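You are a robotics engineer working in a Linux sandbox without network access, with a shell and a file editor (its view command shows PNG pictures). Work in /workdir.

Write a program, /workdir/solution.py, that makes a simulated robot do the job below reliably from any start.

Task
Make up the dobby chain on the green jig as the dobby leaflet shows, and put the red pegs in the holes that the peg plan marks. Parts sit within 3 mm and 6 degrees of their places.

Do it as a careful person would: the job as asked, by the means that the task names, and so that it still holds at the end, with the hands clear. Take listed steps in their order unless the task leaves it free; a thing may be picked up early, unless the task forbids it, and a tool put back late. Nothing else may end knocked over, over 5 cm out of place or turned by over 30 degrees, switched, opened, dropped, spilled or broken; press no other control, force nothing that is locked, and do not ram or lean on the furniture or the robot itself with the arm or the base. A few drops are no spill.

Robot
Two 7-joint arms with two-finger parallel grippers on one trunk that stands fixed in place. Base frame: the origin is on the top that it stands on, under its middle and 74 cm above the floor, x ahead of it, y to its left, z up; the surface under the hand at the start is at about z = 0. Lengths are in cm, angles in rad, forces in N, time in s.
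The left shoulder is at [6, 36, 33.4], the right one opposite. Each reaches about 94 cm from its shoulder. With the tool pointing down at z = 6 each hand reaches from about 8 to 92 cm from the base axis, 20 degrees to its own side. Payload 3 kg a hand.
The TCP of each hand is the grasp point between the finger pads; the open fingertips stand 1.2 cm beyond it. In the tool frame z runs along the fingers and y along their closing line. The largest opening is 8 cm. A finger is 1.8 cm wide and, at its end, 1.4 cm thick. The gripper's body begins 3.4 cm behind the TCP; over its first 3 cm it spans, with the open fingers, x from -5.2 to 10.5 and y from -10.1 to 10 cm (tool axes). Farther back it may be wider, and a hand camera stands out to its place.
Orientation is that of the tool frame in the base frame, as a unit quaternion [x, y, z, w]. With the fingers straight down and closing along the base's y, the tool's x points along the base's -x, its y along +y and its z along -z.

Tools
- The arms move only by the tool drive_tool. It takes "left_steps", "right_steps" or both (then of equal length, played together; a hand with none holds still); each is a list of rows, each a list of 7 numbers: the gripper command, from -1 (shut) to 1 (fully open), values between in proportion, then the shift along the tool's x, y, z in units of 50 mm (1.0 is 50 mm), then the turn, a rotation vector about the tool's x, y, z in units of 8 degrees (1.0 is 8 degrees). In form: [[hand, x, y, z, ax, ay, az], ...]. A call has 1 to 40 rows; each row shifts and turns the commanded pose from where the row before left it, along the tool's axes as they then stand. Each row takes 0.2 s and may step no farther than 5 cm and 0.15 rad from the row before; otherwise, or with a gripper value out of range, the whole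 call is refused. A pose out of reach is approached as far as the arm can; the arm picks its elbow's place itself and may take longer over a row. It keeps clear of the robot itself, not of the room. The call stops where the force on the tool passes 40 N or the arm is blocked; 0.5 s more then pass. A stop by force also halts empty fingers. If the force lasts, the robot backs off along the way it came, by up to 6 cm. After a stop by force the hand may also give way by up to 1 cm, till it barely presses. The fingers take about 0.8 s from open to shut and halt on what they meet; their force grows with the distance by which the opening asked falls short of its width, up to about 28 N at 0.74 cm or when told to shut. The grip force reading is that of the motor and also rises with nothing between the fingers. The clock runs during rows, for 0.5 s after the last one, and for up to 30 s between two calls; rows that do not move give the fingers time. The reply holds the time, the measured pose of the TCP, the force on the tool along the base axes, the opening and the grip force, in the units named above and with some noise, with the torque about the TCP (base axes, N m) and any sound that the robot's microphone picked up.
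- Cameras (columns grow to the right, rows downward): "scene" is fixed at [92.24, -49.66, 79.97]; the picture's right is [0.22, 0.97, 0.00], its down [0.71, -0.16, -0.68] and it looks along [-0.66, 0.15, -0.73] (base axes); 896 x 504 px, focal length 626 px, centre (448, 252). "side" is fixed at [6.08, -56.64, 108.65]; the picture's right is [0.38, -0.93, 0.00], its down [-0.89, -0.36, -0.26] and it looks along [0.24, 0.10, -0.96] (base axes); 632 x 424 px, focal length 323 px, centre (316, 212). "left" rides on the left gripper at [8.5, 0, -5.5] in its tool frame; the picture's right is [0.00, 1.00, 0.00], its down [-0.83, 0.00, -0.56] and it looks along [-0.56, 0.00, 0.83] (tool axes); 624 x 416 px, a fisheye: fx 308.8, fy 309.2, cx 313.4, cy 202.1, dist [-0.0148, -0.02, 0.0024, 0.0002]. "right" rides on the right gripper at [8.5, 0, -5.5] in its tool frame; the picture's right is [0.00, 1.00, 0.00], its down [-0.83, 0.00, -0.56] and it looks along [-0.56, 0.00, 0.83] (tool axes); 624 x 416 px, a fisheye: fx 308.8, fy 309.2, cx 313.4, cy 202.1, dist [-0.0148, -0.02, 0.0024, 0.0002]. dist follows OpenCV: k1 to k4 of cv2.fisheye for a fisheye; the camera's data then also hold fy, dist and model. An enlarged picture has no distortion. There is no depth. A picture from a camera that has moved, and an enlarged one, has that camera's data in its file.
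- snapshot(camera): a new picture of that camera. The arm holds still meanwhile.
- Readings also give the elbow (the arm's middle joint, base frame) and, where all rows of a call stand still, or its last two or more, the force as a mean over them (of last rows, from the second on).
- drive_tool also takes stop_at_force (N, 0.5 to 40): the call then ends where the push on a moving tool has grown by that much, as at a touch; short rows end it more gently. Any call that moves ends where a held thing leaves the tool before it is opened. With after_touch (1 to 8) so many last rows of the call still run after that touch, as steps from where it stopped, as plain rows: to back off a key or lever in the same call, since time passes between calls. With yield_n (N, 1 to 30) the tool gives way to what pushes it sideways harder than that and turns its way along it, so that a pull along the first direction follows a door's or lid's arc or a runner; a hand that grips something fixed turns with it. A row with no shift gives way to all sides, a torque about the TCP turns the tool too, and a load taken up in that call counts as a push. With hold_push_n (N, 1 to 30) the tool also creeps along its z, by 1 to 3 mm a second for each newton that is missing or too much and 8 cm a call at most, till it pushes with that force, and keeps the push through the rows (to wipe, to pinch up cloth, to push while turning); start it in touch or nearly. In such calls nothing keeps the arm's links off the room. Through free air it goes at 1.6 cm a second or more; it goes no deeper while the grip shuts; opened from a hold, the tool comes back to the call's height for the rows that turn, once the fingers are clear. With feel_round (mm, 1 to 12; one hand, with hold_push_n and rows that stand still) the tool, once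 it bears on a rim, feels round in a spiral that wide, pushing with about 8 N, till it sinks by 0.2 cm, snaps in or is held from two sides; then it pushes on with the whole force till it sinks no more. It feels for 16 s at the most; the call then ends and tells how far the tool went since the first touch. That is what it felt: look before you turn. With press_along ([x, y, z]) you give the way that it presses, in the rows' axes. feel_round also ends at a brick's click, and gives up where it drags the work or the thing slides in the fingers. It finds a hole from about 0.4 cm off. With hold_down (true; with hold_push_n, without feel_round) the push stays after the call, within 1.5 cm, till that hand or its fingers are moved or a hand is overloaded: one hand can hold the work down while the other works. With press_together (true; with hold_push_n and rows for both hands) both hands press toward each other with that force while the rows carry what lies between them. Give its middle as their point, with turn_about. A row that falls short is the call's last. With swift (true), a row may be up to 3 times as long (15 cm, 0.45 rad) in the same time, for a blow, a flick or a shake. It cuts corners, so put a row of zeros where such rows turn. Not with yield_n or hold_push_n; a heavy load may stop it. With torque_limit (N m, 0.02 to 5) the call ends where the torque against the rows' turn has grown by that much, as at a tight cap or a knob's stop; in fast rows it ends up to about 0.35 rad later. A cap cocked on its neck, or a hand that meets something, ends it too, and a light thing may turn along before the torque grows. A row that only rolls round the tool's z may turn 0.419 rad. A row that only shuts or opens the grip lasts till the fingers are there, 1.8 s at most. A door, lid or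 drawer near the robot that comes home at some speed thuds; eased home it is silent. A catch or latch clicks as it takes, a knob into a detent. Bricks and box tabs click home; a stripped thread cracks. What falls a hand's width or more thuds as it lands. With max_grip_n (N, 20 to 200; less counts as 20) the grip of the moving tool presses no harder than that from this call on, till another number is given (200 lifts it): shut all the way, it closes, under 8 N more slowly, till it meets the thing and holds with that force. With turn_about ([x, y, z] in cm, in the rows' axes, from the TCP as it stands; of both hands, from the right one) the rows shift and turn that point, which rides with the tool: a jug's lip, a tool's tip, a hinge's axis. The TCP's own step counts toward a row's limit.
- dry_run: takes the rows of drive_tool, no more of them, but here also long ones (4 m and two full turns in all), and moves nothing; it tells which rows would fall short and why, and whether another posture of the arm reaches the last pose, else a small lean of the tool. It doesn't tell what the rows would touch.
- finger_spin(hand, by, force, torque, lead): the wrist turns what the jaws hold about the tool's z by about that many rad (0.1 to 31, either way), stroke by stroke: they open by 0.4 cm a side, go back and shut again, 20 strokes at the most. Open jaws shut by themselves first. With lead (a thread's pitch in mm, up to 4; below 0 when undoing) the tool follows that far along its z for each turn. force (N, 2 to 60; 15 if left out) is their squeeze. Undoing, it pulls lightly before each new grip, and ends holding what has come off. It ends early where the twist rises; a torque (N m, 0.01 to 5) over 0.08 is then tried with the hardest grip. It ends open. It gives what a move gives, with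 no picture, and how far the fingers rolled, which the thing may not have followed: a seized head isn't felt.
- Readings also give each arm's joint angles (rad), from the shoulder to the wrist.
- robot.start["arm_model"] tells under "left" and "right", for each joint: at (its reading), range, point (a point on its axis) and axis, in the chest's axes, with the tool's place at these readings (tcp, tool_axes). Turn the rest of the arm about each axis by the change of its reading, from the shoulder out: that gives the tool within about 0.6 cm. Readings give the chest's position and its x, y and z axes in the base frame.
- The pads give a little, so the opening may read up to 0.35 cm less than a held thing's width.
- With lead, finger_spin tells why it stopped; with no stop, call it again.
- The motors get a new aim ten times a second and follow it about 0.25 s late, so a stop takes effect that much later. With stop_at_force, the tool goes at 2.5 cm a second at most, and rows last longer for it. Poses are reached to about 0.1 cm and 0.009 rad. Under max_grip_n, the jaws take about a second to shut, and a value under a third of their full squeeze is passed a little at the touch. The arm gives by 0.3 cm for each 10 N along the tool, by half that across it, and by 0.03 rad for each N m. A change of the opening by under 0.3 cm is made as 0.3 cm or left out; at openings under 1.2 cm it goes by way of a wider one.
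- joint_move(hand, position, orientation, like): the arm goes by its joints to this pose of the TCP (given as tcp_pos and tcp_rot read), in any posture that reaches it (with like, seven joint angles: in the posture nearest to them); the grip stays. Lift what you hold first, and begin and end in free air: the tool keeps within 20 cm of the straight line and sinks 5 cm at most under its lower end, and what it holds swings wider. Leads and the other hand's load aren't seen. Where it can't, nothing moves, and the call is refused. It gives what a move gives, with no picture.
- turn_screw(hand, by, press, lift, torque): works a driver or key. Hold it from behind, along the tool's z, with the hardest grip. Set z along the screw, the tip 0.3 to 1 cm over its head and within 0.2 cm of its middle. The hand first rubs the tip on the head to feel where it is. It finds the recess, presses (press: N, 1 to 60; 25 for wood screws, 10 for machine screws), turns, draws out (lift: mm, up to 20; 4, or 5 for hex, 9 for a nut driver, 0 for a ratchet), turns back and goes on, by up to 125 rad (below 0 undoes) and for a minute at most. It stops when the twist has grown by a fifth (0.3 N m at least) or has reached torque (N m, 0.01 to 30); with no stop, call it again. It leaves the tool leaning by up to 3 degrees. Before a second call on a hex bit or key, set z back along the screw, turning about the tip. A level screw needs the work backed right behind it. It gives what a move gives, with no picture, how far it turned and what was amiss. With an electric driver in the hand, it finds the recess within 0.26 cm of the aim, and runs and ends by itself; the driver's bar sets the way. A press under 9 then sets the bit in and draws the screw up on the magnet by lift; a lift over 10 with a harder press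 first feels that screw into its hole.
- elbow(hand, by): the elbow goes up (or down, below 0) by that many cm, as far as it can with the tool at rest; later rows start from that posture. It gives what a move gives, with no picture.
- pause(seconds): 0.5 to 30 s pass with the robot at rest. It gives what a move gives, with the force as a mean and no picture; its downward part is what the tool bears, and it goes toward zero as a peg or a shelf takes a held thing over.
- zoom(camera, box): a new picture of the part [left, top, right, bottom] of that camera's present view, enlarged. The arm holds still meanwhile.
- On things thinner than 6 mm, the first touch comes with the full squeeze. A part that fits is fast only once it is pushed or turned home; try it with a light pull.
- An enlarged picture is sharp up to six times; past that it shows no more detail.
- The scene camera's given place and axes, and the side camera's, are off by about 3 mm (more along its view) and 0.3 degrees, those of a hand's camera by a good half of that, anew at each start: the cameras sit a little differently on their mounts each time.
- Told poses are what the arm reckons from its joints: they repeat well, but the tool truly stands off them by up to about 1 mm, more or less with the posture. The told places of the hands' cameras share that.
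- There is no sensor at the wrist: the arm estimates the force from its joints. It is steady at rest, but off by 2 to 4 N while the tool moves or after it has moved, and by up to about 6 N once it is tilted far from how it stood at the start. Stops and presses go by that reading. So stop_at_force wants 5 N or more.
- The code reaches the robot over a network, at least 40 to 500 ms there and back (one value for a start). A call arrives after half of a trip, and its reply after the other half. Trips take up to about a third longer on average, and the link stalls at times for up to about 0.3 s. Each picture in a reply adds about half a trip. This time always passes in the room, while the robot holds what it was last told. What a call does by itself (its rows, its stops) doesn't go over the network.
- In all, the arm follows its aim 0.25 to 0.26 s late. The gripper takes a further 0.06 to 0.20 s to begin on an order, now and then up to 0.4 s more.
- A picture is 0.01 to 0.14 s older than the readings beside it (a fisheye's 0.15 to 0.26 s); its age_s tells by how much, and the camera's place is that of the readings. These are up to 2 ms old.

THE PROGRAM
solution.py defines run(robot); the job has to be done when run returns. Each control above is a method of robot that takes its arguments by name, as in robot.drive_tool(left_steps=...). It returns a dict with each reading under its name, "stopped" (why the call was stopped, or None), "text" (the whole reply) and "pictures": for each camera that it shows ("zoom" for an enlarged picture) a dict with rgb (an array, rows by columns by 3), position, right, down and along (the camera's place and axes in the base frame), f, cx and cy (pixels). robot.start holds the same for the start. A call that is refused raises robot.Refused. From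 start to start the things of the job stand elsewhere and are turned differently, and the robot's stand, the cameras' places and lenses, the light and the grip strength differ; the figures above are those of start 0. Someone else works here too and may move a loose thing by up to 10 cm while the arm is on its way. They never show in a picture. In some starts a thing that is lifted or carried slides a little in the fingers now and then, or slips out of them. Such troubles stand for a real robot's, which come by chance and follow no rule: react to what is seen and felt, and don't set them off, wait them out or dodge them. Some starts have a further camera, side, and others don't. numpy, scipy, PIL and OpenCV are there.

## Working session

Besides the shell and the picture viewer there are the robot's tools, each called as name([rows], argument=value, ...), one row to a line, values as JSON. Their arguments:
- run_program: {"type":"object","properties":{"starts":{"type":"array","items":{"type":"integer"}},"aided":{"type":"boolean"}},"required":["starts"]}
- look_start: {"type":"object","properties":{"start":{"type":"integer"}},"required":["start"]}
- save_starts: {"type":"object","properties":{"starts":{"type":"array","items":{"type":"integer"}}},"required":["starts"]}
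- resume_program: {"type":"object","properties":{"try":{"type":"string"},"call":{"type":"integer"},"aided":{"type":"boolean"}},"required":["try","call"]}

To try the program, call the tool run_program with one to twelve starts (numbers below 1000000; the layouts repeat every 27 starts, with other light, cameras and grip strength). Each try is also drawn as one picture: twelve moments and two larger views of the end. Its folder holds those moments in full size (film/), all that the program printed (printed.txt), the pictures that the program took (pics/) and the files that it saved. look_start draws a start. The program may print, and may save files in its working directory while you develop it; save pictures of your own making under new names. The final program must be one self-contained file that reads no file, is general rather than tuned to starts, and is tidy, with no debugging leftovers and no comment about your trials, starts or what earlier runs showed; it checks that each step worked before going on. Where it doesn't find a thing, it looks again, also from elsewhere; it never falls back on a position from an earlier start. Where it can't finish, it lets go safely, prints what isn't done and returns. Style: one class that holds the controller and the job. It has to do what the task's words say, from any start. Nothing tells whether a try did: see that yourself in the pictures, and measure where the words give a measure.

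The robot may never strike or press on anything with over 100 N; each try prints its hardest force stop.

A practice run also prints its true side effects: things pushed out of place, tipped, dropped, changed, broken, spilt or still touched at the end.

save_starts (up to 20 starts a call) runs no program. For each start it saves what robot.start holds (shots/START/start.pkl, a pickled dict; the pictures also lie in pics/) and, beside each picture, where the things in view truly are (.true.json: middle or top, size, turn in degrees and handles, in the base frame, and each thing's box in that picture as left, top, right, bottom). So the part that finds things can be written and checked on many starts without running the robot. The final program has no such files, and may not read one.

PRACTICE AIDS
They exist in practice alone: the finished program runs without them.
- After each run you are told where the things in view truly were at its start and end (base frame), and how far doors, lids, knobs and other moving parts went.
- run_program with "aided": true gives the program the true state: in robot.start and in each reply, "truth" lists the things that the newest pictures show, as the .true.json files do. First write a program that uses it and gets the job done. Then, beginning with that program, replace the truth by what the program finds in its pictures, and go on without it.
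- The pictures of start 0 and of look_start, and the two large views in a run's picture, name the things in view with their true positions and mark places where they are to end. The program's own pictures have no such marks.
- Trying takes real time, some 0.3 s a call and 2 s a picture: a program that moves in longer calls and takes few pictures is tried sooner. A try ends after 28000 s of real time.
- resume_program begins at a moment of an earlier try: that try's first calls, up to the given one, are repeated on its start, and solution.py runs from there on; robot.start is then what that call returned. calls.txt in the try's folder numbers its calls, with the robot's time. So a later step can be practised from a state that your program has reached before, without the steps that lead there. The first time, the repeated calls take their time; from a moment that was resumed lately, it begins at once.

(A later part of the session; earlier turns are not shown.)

View /workdir/dev/v.png

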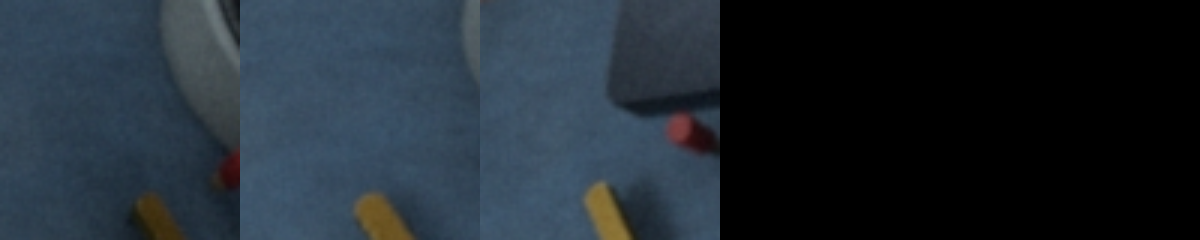

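```bash
cd /workdir && ls src dev && wc -l src/*.py && cat src/10_head.py src/20_robot.py
```

```text
dev:
base.py
build.sh
cam.py
data.py
data2.py
exp_finger.py
exp_survey.py
fixed.pkl
h1.py
h2.py
h3.py
k1.py
k2.py
k3.py
kin.py
lst.py
m.py
mock.py
o1.py
o10.py
o2.py
o3.py
o4.py
o5.py
o6.py
o7.py
o8.py
o9.py
p1.py
p2.py
p3.py
p4.py
p5.py
sph.py
sph2.py
state0.pkl
state1.pkl
state11.pkl
state13.pkl
state15.pkl
state16.pkl
state17.pkl
state21.pkl
state22.pkl
state4.pkl
state6.pkl
state9.pkl
sub.py
t1.py
v.png
v2.png

src:
10_head.py
20_robot.py
30_camera.py
40_things.py
50_finding.py
55_handling.py
60_motion.py
65_seeing.py
70_planning.py
80_job.py
  106 src/10_head.py
  208 src/20_robot.py
  141 src/30_camera.py
  156 src/40_things.py
  268 src/50_finding.py
   69 src/55_handling.py
  157 src/60_motion.py
  159 src/65_seeing.py
  145 src/70_planning.py
  244 src/80_job.py
 1653 total
"""Make up the dobby chain on the green jig and peg it as the peg plan shows.

Lengths are in cm and poses are 4x4 matrices in the base frame.
"""
from itertools import product
from types import SimpleNamespace as Record

import cv2
import numpy as np
from scipy import ndimage
from scipy.spatial import ConvexHull
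from scipy.spatial.distance import cdist
from scipy.spatial.transform import Rotation


# ---------------------------------------------------------------- geometry

def shift(x=0.0, y=0.0, z=0.0):
    pose = np.eye(4)
    pose[:3, 3] = x, y, z
    return pose


def turn(axis, degrees):
    i, j = {"x": (1, 2), "y": (2, 0), "z": (0, 1)}[axis]
    pose = np.eye(4)
    pose[i, i] = pose[j, j] = np.cos(np.radians(degrees))
    pose[j, i] = np.sin(np.radians(degrees))
    pose[i, j] = -pose[j, i]
    return pose


def inverse(pose):
    return np.linalg.inv(pose)


def carry(pose, points):
    """Points of a frame, or of a stack of frames, in the parent frame."""
    return np.asarray(points) @ np.swapaxes(pose[..., :3, :3], -1, -2) + pose[..., None, :3, 3]


def unit(vectors):
    return vectors / np.maximum(np.linalg.norm(vectors, axis=-1, keepdims=True), 1e-9)


def difference(start, goal):
    """Shift and rotation vector, in base axes, from one pose to another."""
    spin = goal[..., :3, :3] @ np.swapaxes(start[..., :3, :3], -1, -2)
    return goal[..., :3, 3] - start[..., :3, 3], Rotation.from_matrix(spin).as_rotvec()


def between(start, goal, count):
    """Evenly spaced poses from start to goal, both included."""
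    way, spin = difference(start, goal)
    share = np.linspace(0, 1, count)[:, None]
    poses = np.tile(start, (count, 1, 1))
    poses[:, :3, 3] += share * way
    poses[:, :3, :3] = Rotation.from_rotvec(share * spin).as_matrix() @ start[:3, :3]
    return poses


def lattice(*axes):
    return np.array(list(product(*axes)), float)


def box(pose, half, rounding=0.0):
    return Record(pose=pose, half=np.array(half, float) - rounding, rounding=rounding)


def block(xs, ys, zs, rounding=0.0):
    """A box along the axes, given by its limits."""
    limits = np.array([xs, ys, zs], float)
    return box(shift(*limits.mean(1)), np.ptp(limits, axis=1) / 2, rounding)


def moved(pose, boxes):
    return [Record(pose=pose @ b.pose, half=b.half, rounding=b.rounding) for b in boxes]


def box_distance(points, boxes, reach=np.inf):
    """Signed distance of each point to the nearest box; boxes beyond reach may be left out."""
    flat = points.reshape(-1, 3)
    low, high = flat.min(0), flat.max(0)
    nearest = np.full(len(flat), 1e3)
    for b in boxes:
        axes, centre = b.pose[:3, :3], b.pose[:3, 3]
        extent = np.abs(axes) @ b.half + b.rounding + reach
        if np.all(centre + extent > low) and np.all(centre - extent < high):
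            over = np.abs((flat - centre) @ axes) - b.half
            outside = np.maximum(over, 0)
            distance = np.sqrt(np.einsum("ij,ij->i", outside, outside))
            inside = distance == 0
            distance[inside] = over[inside].max(1)
            np.minimum(nearest, distance - b.rounding, out=nearest)
    return nearest.reshape(points.shape[:-1])


def clearance(poses, balls, boxes):
    """For each pose of a body made of balls (x, y, z, radius), its least distance to the boxes."""
    return (box_distance(carry(poses, balls[:, :3]), boxes, 8.0) - balls[:, 3]).min(-1)


def balls_at(points, radius):
    return np.c_[points, np.full(len(points), radius)]


# ---------------------------------------------------------------- the robot

HANDS = ("right", "left")
OTHER = {"right": "left", "left": "right"}
MIRROR = {"right": np.eye(4), "left": np.diag([1.0, -1, 1, 1])}
DOWN = np.diag([-1.0, 1, -1, 1])
ARM_BASE = shift(6, -36, 0.1)
# Modified Denavit-Hartenberg rows (a, d, alpha) of the right arm; the left is its mirror image.
DH = ((0, 33.3, 0), (0, 0, -90), (0, 31.6, 90), (8.25, 0, 90), (-8.25, 38.4, -90), (0, 0, 90),
      (8.8, 0, 90))
JOINT_FRAMES = [turn("x", alpha) @ shift(a, 0, d) for a, d, alpha in DH]
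JOINT_SIGN = np.array([1, 1, 1, -1, 1, -1, 1.0])
JOINT_ZERO = np.array([0, 0, 0, 0, 0, np.pi, 0])
JOINT_RANGE = np.array([[-2.862, -1.727, -2.862, 0.105, -2.862, -0.575, -3.647],
                        [2.862, 1.727, 2.862, 3.036, 2.862, 3.124, 2.076]])
FLANGE_TO_TOOL = shift(z=20.7) @ turn("z", 180)
PARKED = np.array([-1.5, -0.4, 0, 2.4, 0, 1.1, -1.5])
CAMERA_TILT = 34.2
CAMERA_MOUNT = shift(8.5, 0, -5.5) @ turn("y", -CAMERA_TILT) @ turn("z", 90)
FINGER_TIP = 1.2

# The arm's links as balls: link, centre in that link's frame, radius.
ARM_BALLS = np.array([
    (0, 0, 0, 3, 7.3), (0, 0, 0, 9, 6.2), (0, -6, 0, 4, 8.0), (0, -12, 0, 3, 7.0),
    (1, 0, 0, -17, 5.7), (1, 0, -1, -12, 5.7), (1, 0, -4, -6, 5.3), (1, 0, -7.5, 0, 5.7),
    (1, 0, -3, 0, 5.7), (2, 0, 0, 3, 5.7), (2, 0, 0, 7.5, 5.7), (2, 0, -6, 4, 5.3),
    (2, 0, -12, 1, 5.7), (2, 0, -17, 0, 5.7), (3, 0, 0, -10, 5.7), (3, 2, 1, -6, 5.5),
    (3, 8.25, 6, 0, 5.5), (3, 8.25, 2, 0, 5.5), (3, 5, 4, -3, 5.3), (4, 0, 0, 2, 5.5),
    (4, 0, 0, 6, 5.5), (4, -4, 3, 4, 5.3), (4, -8.25, 9.5, 0, 5.7), (4, -7, 6, 1, 5.5),
    (5, 0, 0, -22, 5.7), (5, 0, 3, -18, 5.0), (5, 0, 7, -14, 3.8), (5, 0, 8.5, -10, 3.5),
    (5, 0, 9, -6, 3.8), (5, 0, 8, 0, 5.0), (5, 0, 5, 0, 5.0), (6, 0, 0, 1, 4.8),
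    (6, 4.5, 0, 1, 5.0), (6, 8.8, 4, 0, 5.2), (6, 8.8, -1, 0, 4.6)])
ARM_LINK, ARM_RADIUS = ARM_BALLS[:, 0].astype(int), ARM_BALLS[:, 4]
# The gripper's body, wrist and camera in the tool frame.
PALM_BALLS = np.vstack([
    balls_at(lattice((-1, 1), np.linspace(-9.2, 9.2, 15), (-4.4,)), 1.05),
    balls_at(lattice((0,), np.linspace(-8.2, 8.2, 9), (-6.5, -9.5)), 2.25),
    balls_at(lattice((-4.4,), (-0.8, 0.8), (-5.3, -7.5)), 1.0),
    [(0, 0, -13, 4.6), (0, 0, -17, 4.6), (0, 6, -13.5, 3.2), (0, -6, -13.5, 3.2),
     (9.3, 0, -6.6, 2.4), (6.3, 0, -8, 1.3), (3.5, 0, -9.3, 1.6)]])
# The whole hand in few balls, for long moves.
COARSE_HAND = np.vstack([
    balls_at(lattice((0,), (-7.5, -2.5, 2.5, 7.5), (-6.3, -11.5)), 3.7),
    balls_at(lattice((0,), (-4.5, 0, 4.5), (-1.0,)), 2.6),
    [(0, 0, -16, 4.8), (9.3, 0, -6.6, 2.4), (5, 0, -8.6, 2.0), (-3.8, 0, -6.4, 2.6)]])
# The table, the camera mast between the arms and the arms' own feet.
FIXTURES = [
    block((-60, 130), (-200, 200), (-30, 0)),
    block((-5, 6), (-5.5, 5.5), (-6, 10.5), 5.4), block((-10, 7.5), (-3, 3), (4, 12)),
    box(shift(-6.6, 0, 40) @ turn("y", -12.4), (2.6, 2.6, 34), 2.0),
    block((-22, -4), (-10, 10), (60, 80)),
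    block((-10, 4.5), (26.3, 45.7), (-1, 2.5)), block((-10, 4.5), (-45.7, -26.3), (-1, 2.5)),
    block((-12, 13.3), (28.7, 43.3), (-8, 12), 7.2), block((-12, 13.3), (-43.3, -28.7), (-8, 12), 7.2)]
# Long moves keep over the things on the table and between the walls of the room.
AIRWAY = [block((-60, 130), (-200, 200), (-30, 6)), block((-90, -34), (-200, 200), (0, 150)),
          block((82, 130), (-200, 200), (0, 150))]


def card_zone(first, last):
    """The space at the back of the table, between two values of y, where cards may lean."""
    return box(shift(45, (first + last) / 2) @ turn("y", 22) @ shift(15, 0, 15), (15, (last - first) / 2, 18))


def finger_balls(opening):
    """Points all over the two fingers at this opening."""
    x, depth, z, side = lattice(np.linspace(-0.9, 0.9, 4), (0, 0.5, 1),
                                np.linspace(FINGER_TIP, -3.4, 8), (-1, 1)).T
    thickness = np.interp(FINGER_TIP - z, (1.8, 2.5, 3.6, 4.6), (1.45, 1.6, 2.3, 2.65))
    return balls_at(np.c_[x, side * (opening / 2 + depth * thickness), z], 0.0)


def hand_balls(opening):
    return np.vstack([PALM_BALLS + (0, 0, 0, 0.3), finger_balls(opening)])


def hand_boxes(opening):
    """A hand as boxes in its tool frame, the fingers first."""
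    fingers = [block((-0.9, 0.9), sorted((side * opening / 2, side * (opening / 2 + thick))), span)
               for side in (-1, 1) for thick, span in ((1.55, (-1.2, FINGER_TIP)), (2.7, (-3.4, -1.2)))]
    return fingers + [block((-2.2, 2.2), (-10.3, 10.3), (-12, -3.4)), block((-5.4, 0), (-1.8, 1.8), (-8.5, -4.3)),
                      block((2, 11.7), (-2.4, 2.4), (-11, -4.2), 1.5), block((-4.6, 4.6), (-9, 9), (-22, -10), 3)]


def about_z(angles):
    poses = np.tile(np.eye(4), (len(angles), 1, 1))
    poses[:, 0, 0] = poses[:, 1, 1] = np.cos(angles)
    poses[:, 1, 0] = np.sin(angles)
    poses[:, 0, 1] = -poses[:, 1, 0]
    return poses


def link_frames(hand, postures):
    """Frames of links 0 to 7 and of the tool, for each row of joint readings."""
    angles = np.atleast_2d(postures) * JOINT_SIGN + JOINT_ZERO
    frames = [np.tile(MIRROR[hand] @ ARM_BASE, (len(angles), 1, 1))]
    for joint, fixed in enumerate(JOINT_FRAMES):
        frames.append(frames[-1] @ fixed @ about_z(angles[:, joint]))
    frames.append(frames[-1] @ FLANGE_TO_TOOL @ MIRROR[hand])
    return np.stack(frames, 1)


def arm_points(frames):
    frames = frames[:, ARM_LINK]
    return np.einsum("nbij,bj->nbi", frames[..., :3, :3], ARM_BALLS[:, 1:4]) + frames[..., :3, 3]


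def whole_arm(hand, posture, balls=COARSE_HAND):
    """An arm with its hand as balls in the base frame."""
    frames = link_frames(hand, posture)
    points = np.vstack([arm_points(frames)[0], carry(frames[0, 8], balls[:, :3])])
    return np.c_[points, np.r_[ARM_RADIUS, balls[:, 3]]]


def ball_gap(points, radii, balls):
    """For each set of balls in a stack, the least gap to a set of fixed balls."""
    gaps = cdist(points.reshape(-1, 3), balls[:, :3]) - balls[:, 3]
    return (gaps.min(1).reshape(points.shape[:2]) - radii).min(1)


def limit_margin(postures):
    return np.minimum(postures - JOINT_RANGE[0], JOINT_RANGE[1] - postures).min(-1)


def postures_for(hand, tool, samples=60):
    """Joint readings that give this tool pose, in closed form for sampled wrist rolls."""
    flange = inverse(ARM_BASE) @ MIRROR[hand] @ tool @ MIRROR[hand] @ inverse(FLANGE_TO_TOOL)
    q7 = np.linspace(*JOINT_RANGE[:, 6], samples)
    wrist = flange @ about_z(-q7) @ inverse(JOINT_FRAMES[6])
    shoulder = (inverse(wrist) @ [0, 0, 33.3, 1])[:, :3]
    upper, lower = np.hypot(31.6, 8.25), np.hypot(38.4, 8.25)
    found = []
    with np.errstate(invalid="ignore"):
        elbow = np.arccos((upper ** 2 + lower ** 2 - (shoulder ** 2).sum(1)) / (2 * upper * lower))
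        q4 = elbow - np.pi - np.arctan2(8.25, 31.6) - np.arctan2(8.25, 38.4)
        across = 8.25 - 8.25 * np.cos(q4) - 31.6 * np.sin(q4)
        along = 8.25 * np.sin(q4) - 31.6 * np.cos(q4) - 38.4
        spread = np.arccos(along / np.hypot(shoulder[:, 0], shoulder[:, 1]))
        for wrist_side in (1, -1):
            q6 = np.arctan2(shoulder[:, 0], shoulder[:, 1]) + wrist_side * spread
            sixth = JOINT_FRAMES[5] @ about_z(q6)
            seen = np.einsum("nij,nj->ni", sixth[:, :3, :3], shoulder)
            q5 = np.arctan2(0, across) - np.arctan2(seen[:, 1], seen[:, 0])
            forearm = JOINT_FRAMES[3] @ about_z(q4) @ JOINT_FRAMES[4] @ about_z(q5) @ sixth
            third = wrist[:, :3, :3] @ np.swapaxes(forearm[:, :3, :3], 1, 2)
            for side in (1, -1):
                q1 = np.arctan2(side * third[:, 1, 2], side * third[:, 0, 2])
                q2 = side * np.arccos(np.clip(third[:, 2, 2], -1, 1))
                q3 = np.arctan2(side * third[:, 2, 1], -side * third[:, 2, 0])
                postures = (np.c_[q1, q2, q3, q4, q5, q6, q7] - JOINT_ZERO) * JOINT_SIGN
                postures[:, :6] = (postures[:, :6] + np.pi) % (2 * np.pi) - np.pi
                found.append(postures[limit_margin(postures) > 0.05])
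    found = np.concatenate(found)
    found = found[np.argsort(awkwardness(found))]
    if len(found) > 1:
        # With the forearm square to the tool the roll samples skip the upright postures.
        middles = (found[0] + found[1:6]) / 2
        middles = middles[np.abs(middles - found[0]).max(1) < 1.1]
        found = np.vstack([found, follow(hand, middles, tool)])
    return found[np.isfinite(found[:, 0])]


def follow(hand, postures, tool):
    """Where the least joint motion takes these postures on the way to a nearby tool pose.

    A posture that can't get there comes back as NaN.
    """
    postures = np.array(postures, ndmin=2)
    if not len(postures):
        return postures
    goal = MIRROR[hand] @ tool @ MIRROR[hand]
    for _ in range(30):
        frames = link_frames("right", postures)
        way, spin = difference(frames[:, 8], goal)
        error = np.c_[way, 30 * spin]
        size = np.linalg.norm(error, axis=1, keepdims=True)
        if size.max() < 0.05:
            break
        axes = frames[:, 1:8, :3, 2] * JOINT_SIGN[:, None]
        levers = frames[:, 8:, :3, 3] - frames[:, 1:8, :3, 3]
        rates = np.concatenate([np.cross(axes, levers), 30 * axes], 2)
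        step = error * np.minimum(1, 2.5 / np.maximum(size, 1e-9))
        damped = np.swapaxes(rates, 1, 2) @ rates + 2.0 * np.eye(6)
        postures += (rates @ np.linalg.solve(damped, step[..., None]))[..., 0]
    postures[(size[:, 0] > 0.1) | (limit_margin(postures) < 0.04)] = np.nan
    return postures


def self_clearance(frames, arm, palm):
    """Room left between an arm's far and near links, less what its controller keeps."""
    def gap(points, radii, links):
        chosen = np.isin(ARM_LINK, links)
        distance = np.linalg.norm(points[:, :, None] - arm[:, None, chosen], axis=-1)
        return (distance - radii[:, None] - ARM_RADIUS[chosen]).min((1, 2))

    wrist = ARM_LINK >= 5
    low_palm = COARSE_HAND[:, 2] > -10
    return np.min([gap(arm[:, wrist], ARM_RADIUS[wrist], (0, 1, 2)) - 2.0,
                   gap(palm, COARSE_HAND[:, 3], (0, 1, 2)) - 4.0,
                   gap(palm[:, low_palm], COARSE_HAND[low_palm, 3], (3, 4, 5))], 0)


def awkwardness(postures):
    """A cost that prefers an upright arm with a straight wrist, away from the joint limits."""
    q = np.atleast_2d(postures)
    return (0.5 * q[:, 2] ** 2 + 0.3 * q[:, 4] ** 2 + 0.1 * q[:, 0] ** 2 + 0.05 * (q[:, 6] + 0.8) ** 2
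            + 12 * np.maximum(0, 0.3 - limit_margin(q)) + 3 * np.maximum(0, 0.8 - q[:, 3]))
```

```bash
cd /workdir && cat src/30_camera.py src/40_things.py
```

```text
# ---------------------------------------------------------------- cameras

def make_view(picture):
    left, _, right = np.linalg.svd([picture["right"], picture["down"], picture["along"]])
    return Record(rgb=picture.get("rgb"), origin=np.array(picture["position"], float), axes=left @ right,
                  focal=np.array([picture["f"], picture.get("fy", picture["f"])], float),
                  centre=np.array([picture["cx"], picture["cy"]], float),
                  fisheye=picture["dist"] if picture.get("model") == "fisheye" else None)


def bend(view, angle):
    return 1 + sum(k * angle ** (2 * n + 2) for n, k in enumerate(view.fisheye))


def project(view, points):
    """Pixels of points; those behind the camera fall far outside the picture."""
    local = (points - view.origin) @ view.axes.T
    if view.fisheye is None:
        flat = local[..., :2] / np.maximum(local[..., 2:], 1e-3)
    else:
        off_axis = np.hypot(local[..., :1], local[..., 1:2]) + 1e-9
        angle = np.arctan2(off_axis, local[..., 2:])
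        flat = local[..., :2] / off_axis * angle * bend(view, np.minimum(angle, 1.3))
    return flat * view.focal + view.centre


def rays(view, pixels):
    flat = (np.asarray(pixels, float) - view.centre) / view.focal
    if view.fisheye is None:
        local = np.concatenate([flat, np.ones_like(flat[..., :1])], -1)
    else:
        bent = np.linalg.norm(flat, axis=-1, keepdims=True) + 1e-9
        angle = bent
        for _ in range(8):
            angle = bent / bend(view, angle)
        local = np.concatenate([flat / bent * np.sin(angle), np.cos(angle)], -1)
    return unit(local @ view.axes)


def on_level(view, pixels, height):
    """Where the rays through these pixels meet the level plane at this height."""
    way = rays(view, pixels)
    return view.origin + way * (height - view.origin[2]) / np.minimum(way[..., 2:], -1e-3)


def hidden(origin, points, boxes=(), balls=()):
    """Which points lie behind a box or a ball, seen from the origin."""
    way = points - origin
    length = np.linalg.norm(way, axis=-1)
    blocked = np.zeros(length.shape, bool)
    for b in boxes:
        start = (origin - b.pose[:3, 3]) @ b.pose[:3, :3]
        step = way @ b.pose[:3, :3] + 1e-9
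        half = b.half + b.rounding
        first, second = (-half - start) / step, (half - start) / step
        enter, leave = np.minimum(first, second).max(-1), np.maximum(first, second).min(-1)
        blocked |= (enter < leave) & (leave > 0) & (enter < 1 - 0.15 / length)
    for *centre, radius in balls:
        share = np.clip(way @ (centre - origin) / length ** 2, 0, 1)
        blocked |= np.linalg.norm(origin + share[..., None] * way - centre, axis=-1) < radius
    return blocked


def camera_poses(point, distance, leans, sides=range(0, 360, 45)):
    """Tool poses from which the hand's camera looks at a point, the easiest first.

    The camera leans away from the plumb line by one of leans, toward one of the bearings in sides.
    """
    poses = []
    for lean, side, yaw in product(leans, sides, range(-150, 181, 30)):
        if lean or side == sides[0]:
            attitude = turn("z", side) @ turn("y", lean) @ turn("z", yaw - side) @ DOWN
            camera = shift(*point) @ attitude @ turn("z", 90) @ shift(z=-distance)
            tool = camera @ inverse(CAMERA_MOUNT)
            poses.append((lean + 0.15 * abs(yaw) + 20 * tool[2, 2], tool))
    return [tool for _, tool in sorted(poses, key=lambda entry: entry[0])]


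def hand_blocks(tool, opening):
    """The parts of a hand that hide things from its own camera."""
    inner = opening / 2 - 0.05
    fingers = [block((-0.95, 1.1), sorted((side * inner, side * (inner + thick))), span)
               for side in (-1, 1) for thick, span in ((1.7, (-0.6, 1.25)), (2.8, (-3.4, -0.6)))]
    return moved(tool, fingers + [block((-2.2, 2.2), (-11, 11), (-12, -3.3))])


def in_picture(view, pixels, border=3):
    height, width = view.rgb.shape[:2]
    inside = np.all((pixels > border) & (pixels < (width - 1 - border, height - 1 - border)), -1)
    if view.fisheye is not None:
        inside &= np.linalg.norm(pixels - view.centre, axis=-1) < 0.48 * width
    return inside


def visible(view, points, boxes=()):
    seen = in_picture(view, project(view, points))
    seen[seen] = ~hidden(view.origin, points[seen], [*view.blocks, *boxes], view.balls)
    return seen


def sample(image, pixels):
    pixels = np.clip(pixels, -1e4, 1e4).astype(np.float32)
    return cv2.remap(image, pixels[..., 0], pixels[..., 1], cv2.INTER_LINEAR,
                     borderMode=cv2.BORDER_REPLICATE)


def ramp(value, low, high):
    return np.clip((value - low) / (high - low), 0, 1)


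def hues(rgb):
    """Log ratios red to green and green to blue, and the log of green."""
    logs = np.log(cv2.GaussianBlur(rgb.astype(np.float32), (0, 0), 0.8) + 8)
    return logs[..., 0] - logs[..., 1], logs[..., 1] - logs[..., 2], logs[..., 1]


def table_hue(rgb):
    """The hue of the blue table top, which tells a camera's colour cast."""
    red, yellow, light = hues(rgb)
    bluish = (yellow < np.percentile(yellow, 25)) & (red < 0.1) & (light > 3.8) & (light < 5.2)
    return np.median(red[bluish]), np.median(yellow[bluish])


def colour_maps(rgb, cast):
    """How much each pixel looks like each material, from 0 to 1."""
    red, yellow, light = hues(rgb)
    red, yellow = red - cast[0], yellow - cast[1]
    lead = yellow - red
    wood = ramp(red, 0.08, 0.16) * ramp(yellow, 0.28, 0.36) * ramp(lead, 0.0, 0.07) * ramp(lead, 0.36, 0.27)
    glare = ramp(light, 5.3, 5.42) * (1 - wood)
    return {
        "red": ramp(lead, -0.2, -0.5),
        "brass": np.maximum(ramp(lead, 0.22, 0.36) * ramp(red, 0.03, 0.12), glare),
        "wood": wood,
        "brown": ramp(lead, 0.07, 0.01) * ramp(lead, -0.35, -0.2) * ramp(yellow, 0.18, 0.28),
        "green": ramp(yellow, 0.12, 0.22) * ramp(red, 0.1, 0.02),
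        "pale": ramp(yellow, 0.04, 0.1) * ramp(red, 0.0, 0.06) * ramp(light, 4.7, 4.95) * ramp(lead, -0.1, 0),
        "warm": ramp(red + yellow, 0.05, 0.3),
        "dark": ramp(light, 5.4, 3.2)}


# ---------------------------------------------------------------- the things of the job

def ring(radius, z, x=0.0, y=0.0, count=24):
    angles = np.linspace(0, 2 * np.pi, count, endpoint=False)
    return np.c_[x + radius * np.cos(angles), y + radius * np.sin(angles), np.full(count, z)]


def piece(colour, spacing, *corners):
    """A convex piece of a model; a flat one shows only from above."""
    corners = np.vstack(corners)
    return Record(colour=colour, spacing=spacing, corners=corners, flat=np.ptp(corners[:, 2]) == 0)


def link_rim(z, inset=0.0):
    return np.vstack([ring(0.45 - inset, z, x, y, 16) for x in (-1.55, 1.55) for y in (-0.125, 0.125)])


LAG_HALF = np.array([10.8, 1.3, 0.9])
PEG_HOLES = np.array([7.0, 4.2, 1.4, -1.4, -4.2, -7.0])
PIN_HOLES = lattice((-9.6, 9.6), (-0.7, 0.7))
LAG_HOLES = ([piece("dark", 0.17, ring(0.38, 0.9, x)) for x in PEG_HOLES]
             + [piece("dark", 0.15, ring(0.225, 0.9, x, y)) for x, y in PIN_HOLES])
LAG_TOP = [piece("wood", 0.3, lattice((-1, 1), (-1, 1), (1,)) * LAG_HALF)] + LAG_HOLES
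# Each part has its origin in its middle and z up as it sits in the chain; long parts lie along x.
MODELS = {
    "lag": [piece("wood", 0.6, lattice((-1, 1), (-1, 1), (-1, 1)) * LAG_HALF)] + LAG_HOLES,
    "link": [piece("brass", 0.15, link_rim(0.25), link_rim(1.05), link_rim(1.1, 0.05))]
            + [piece("warm", 0.2, ring(0.17, 0.25, x, 0, 12), ring(0.17, -0.92, x, 0, 12),
                     ring(0.07, -1.1, x, 0, 12)) for x in (-1.5, 1.5)],
    "peg": [piece("red", 0.12, ring(0.6, -0.4), ring(0.6, 1.66), ring(0.55, 1.76), ring(0.44, 1.8)),
            piece("wood", 0.12, ring(0.35, -0.4), ring(0.35, -1.62), ring(0.2, -1.8))],
    "jig": [piece("green", 1.5, lattice((-11.1, 9.4), (-12.2, 12.2), (0, 1.8))),
            piece("pale", 0.4, lattice((-10.9, -9.05), (-10, 10), (1.8,)))],
    "rack": [piece("brown", 0.8, lattice((-10.5, 10.5), (-3.95, 3.95), (0, 2.3)))]}
# A card's origin is under the middle of its lower edge; x runs back and the face leans that way.
CARD_FACE = shift(z=0.3) @ turn("y", -60)
CARD_SIZES = {"leaflet": (29.7, 42.0), "plan": (20.4, 19.4)}
MODELS.update({name: [piece("pale", 0.8, carry(CARD_FACE, lattice((0, high), (-wide / 2, wide / 2), (0, -0.1))))]
               for name, (high, wide) in CARD_SIZES.items()})
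# The marks of the peg plan: rows from the numbers upward, columns 1 to 6.
PLAN_MARKS = carry(CARD_FACE, lattice(4.8 + 3.47 * np.arange(4), 2.76 * (2.5 - np.arange(6)), (0,)))
# The finger pads of the open hand as its camera sees them, traced on the planes of their faces.
PAD_OUTLINE = np.array([(-0.86, -0.61), (0.79, -1.48), (2.31, -1.48), (2.31, -0.31), (0.74, 1.04),
                        (-0.31, 1.07), (-0.79, 0.79), (-0.89, 0.24)])
PADS = [piece("dark", 0.15, np.insert(PAD_OUTLINE, 1, side * 4.0, 1)) for side in (-1, 1)]

SLOTS = np.array([-6.6, -2.2, 2.2, 6.6])
BODIES = {
    "lag": [box(np.eye(4), LAG_HALF, 0.4)],
    "link": [block((-2, 2), (-0.6, 0.6), (0.2, 1.1), 0.2), block((-1.75, 1.75), (-0.3, 0.3), (-1.1, 0.6), 0.2)],
    "peg": [block((-0.6, 0.6), (-0.6, 0.6), (-1.9, 2.0), 0.58)],
    "jig": [block((-11.1, 9.4), (-12.2, 12.2), (-1, 1.8)), block((-1.1, 1.1), (-14.2, 14.2), (-1, 0.3)),
            block((-0.5, 0.5), (-13.7, 13.7), (-1, 0.7)),
            block((-8.6, 8.6), (10.9, 12.2), (0, 2.8)), block((-8.6, 8.6), (-12.2, -10.9), (0, 2.8))]
           + [block((x - 0.85, x + 0.85), (y - 1.2, y + 1.2), (0, 2.6))
              for x in (-8.5, -4.4, 0, 4.4, 8.5) for y in (-9.2, 9.2)],
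    "rack": [block((-10.6, 10.6), (-4.05, 4.05), (-1, 2.35))]}
BODIES.update({name: moved(CARD_FACE, [block((-1, high), (-wide / 2, wide / 2), (-3, 0.05))])
               + [block((1, high * 0.6), (-wide / 2, wide / 2), (-1, 1.5))]
               for name, (high, wide) in CARD_SIZES.items()})

# The ways a part may rest, by the height of its coloured body over the ground: that body's
# footprint and the poses that go with it. A pose that reaches below the ground needs a hole.
RESTS = {
    "lag": [(1.8, (21.6, 2.6), [shift(z=0.9), shift(z=0.9) @ turn("x", 180)]
             + [shift(z=1.3) @ turn("x", roll) for roll in (90, -90)])],
    "link": [(1.75, (4.0, 1.2), [shift(z=1.1)]),
             (0.55, (4.0, 1.1), [shift(z=-0.25), shift(z=1.1) @ turn("x", 180)]
              + [turn("z", yaw) @ shift(0, 0.67, 0.58) @ turn("x", 90) for yaw in (0, 180)])],
    "peg": [(2.0, (1.2, 1.2), [shift(z=1.8), shift(z=0.4)]),
            (0.6, (2.2, 1.2), [turn("z", yaw) @ shift(-0.7, 0, 0.6) @ turn("y", 90) for yaw in (0, 180)])]}
KINDS = ("lag", "link", "peg")
COLOURS = {"lag": "wood", "link": "brass", "peg": "red"}
# Turns that leave a part as it was.
SPINS = {kind: np.array([turn("z", yaw) for yaw in range(0, 360, step)])
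         for kind, step in zip(KINDS, (180, 180, 15))}
PART_BALLS = {"lag": balls_at(lattice(np.linspace(-10, 10, 11), (0,), (0,)), 1.6),
              "link": balls_at(lattice((-1.3, 0, 1.3), (0,), (-0.4, 0.5)), 0.8),
              "peg": balls_at(lattice((0,), (0,), (-1.2, 0, 1.2)), 0.7)}
# How far a part goes down from where it first meets its slot or holes.
SEAT_DEPTH = {"lag": 0.75, "link": 1.35, "peg": 1.4}


def lowest(kind, pose):
    return min(carry(pose, part.corners)[:, 2].min() for part in MODELS[kind])


def grasp_table(kind, *families):
    """Tool poses in a part's frame, without those that only differ by a spin of the part.

    A family gives points, the closing line, the way down, how far the fingers reach down past
    the point, the width held, a penalty and the pitches of the tool about the closing line.
    """
    table = []
    for points, closing, down, reach, width, penalty, pitches in families:
        for number, pitch, side in product(range(len(points)), pitches, (1, -1)):
            attitude = np.eye(4)
            attitude[:3, :3] = np.c_[np.cross(closing, down) * side, np.multiply(closing, side), down]
            corner = 0.9 * np.abs(turn("y", pitch)[2, :3]).sum()
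            pose = (shift(*points[number]) @ attitude @ shift(z=reach - corner) @ turn("y", pitch)
                    @ shift(z=0.9 - FINGER_TIP))
            if all(np.abs(SPINS[kind] @ known.pose - pose).max((1, 2)).min() > 1e-6 for known in table):
                table.append(Record(pose=pose, width=width, penalty=penalty + 0.6 * number + (pitch / 32) ** 2))
    return sorted(table, key=lambda grasp: grasp.penalty)


X, Y, Z = np.eye(3)
GRASPS = {
    "lag": grasp_table(
        "lag",
        (lattice((0, 3, 6, 8), (0,), (0.9,)), Y, -Z, 0.8, 2.6, 0, (0, -15, 15, 30)),
        (lattice((3, 6), (0,), (0,)), Y, Z, 0.4, 2.6, 2, (0, 20)),
        (lattice((3, 6), (0,), (0,)), Z, Y, 0.2, 1.8, 2, (0, 20))),
    "link": grasp_table(
        "link",
        (lattice((0, 0.5, 1.05), (0,), (1.1,)), Y, -Z, 0.72, 1.15, 0, (0, -15, 15, 30, 44)),
        (lattice((1.05,), (0,), (1.1,)), Y, Z, -0.15, 1.15, 2.5, (0, -15, 20, 40)),
        (lattice((2,), (0,), (0.68,)), Y, -X, 0.85, 1.15, 3, (0,)),
        (lattice((0,), (0, 0.5), (1.1,)), X, -Z, 0.72, 4.0, 2, (0, -15, 15, 30, 44)),
        (lattice((0,), (0, 0.5), (1.1,)), X, Z, -0.15, 4.0, 1.5, (0, -15, 20, 40)),
        (lattice((0,), (0,), (0.68, 0.2, 1.15)), X, Y, 0.43, 4.0, 1.5, (0, -15, 20, 40)),
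        (lattice((0,), (0,), (0.68,)), Z, Y, 0.43, 0.85, 2, (0, -15, 20))),
    "peg": grasp_table(
        "peg",
        (lattice((0,), (0,), (1.8,)), Y, -Z, 1.5, 1.2, 0, (0, -20, 15, 30, 42, 54)),
        (lattice((0,), (0,), (1.8,)), Y, -Z, 0.9, 1.2, 1.5, (0, 20, 40)),
        (lattice((0,), (0,), (1.1,)), Y, X, 0.46, 1.2, 0.5, (38, 46, 54)),
        (lattice((0,), (0,), (-0.3,)), Y, X, 0.46, 1.2, 2, (0, -15, 20, 40)),
        (lattice((0,), (0,), (0,)), Z, X, 0.46, 3.6, 3.5, (0, 20)))}


def chain_places(jig, marks):
    """Where the parts belong, each with the slots and spots of the holes that take it."""
    slots = [jig @ shift(x, 0, 2.7) @ turn("z", 90) for x in SLOTS]
    places = [("lag", slot, []) for slot in slots]
    for end, row in product((9.6, -9.6), range(3)):
        places.append(("link", jig @ shift(SLOTS[row] + 2.2, end, 3.35),
                       [(slots[row], (end, -0.7, 0.9)), (slots[row + 1], (end, 0.7, 0.9))]))
    for row, column in np.argwhere(marks):
        places.append(("peg", jig @ shift(SLOTS[row], PEG_HOLES[column], 4.0),
                       [(slots[row], (PEG_HOLES[column], 0, 0.9))]))
    return [Record(kind=kind, pose=pose, holes=holes) for kind, pose, holes in places]


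def aligned(kind, pose, like):
    """The pose of a part, spun so as to be as near to another as it can."""
    spun = pose @ SPINS[kind]
    return spun[np.argmax((spun[:, :3, :3] * like[:3, :3]).sum((1, 2)))]


def sits_in(place, pose):
    way, spin = difference(place.pose, aligned(place.kind, pose, place.pose))
    askew = np.linalg.norm(spin[:2] if place.kind == "peg" else spin)
    return np.hypot(*way[:2]) < 0.6 and abs(way[2]) < 0.4 and askew < (0.04 if place.kind == "lag" else 0.2)
```

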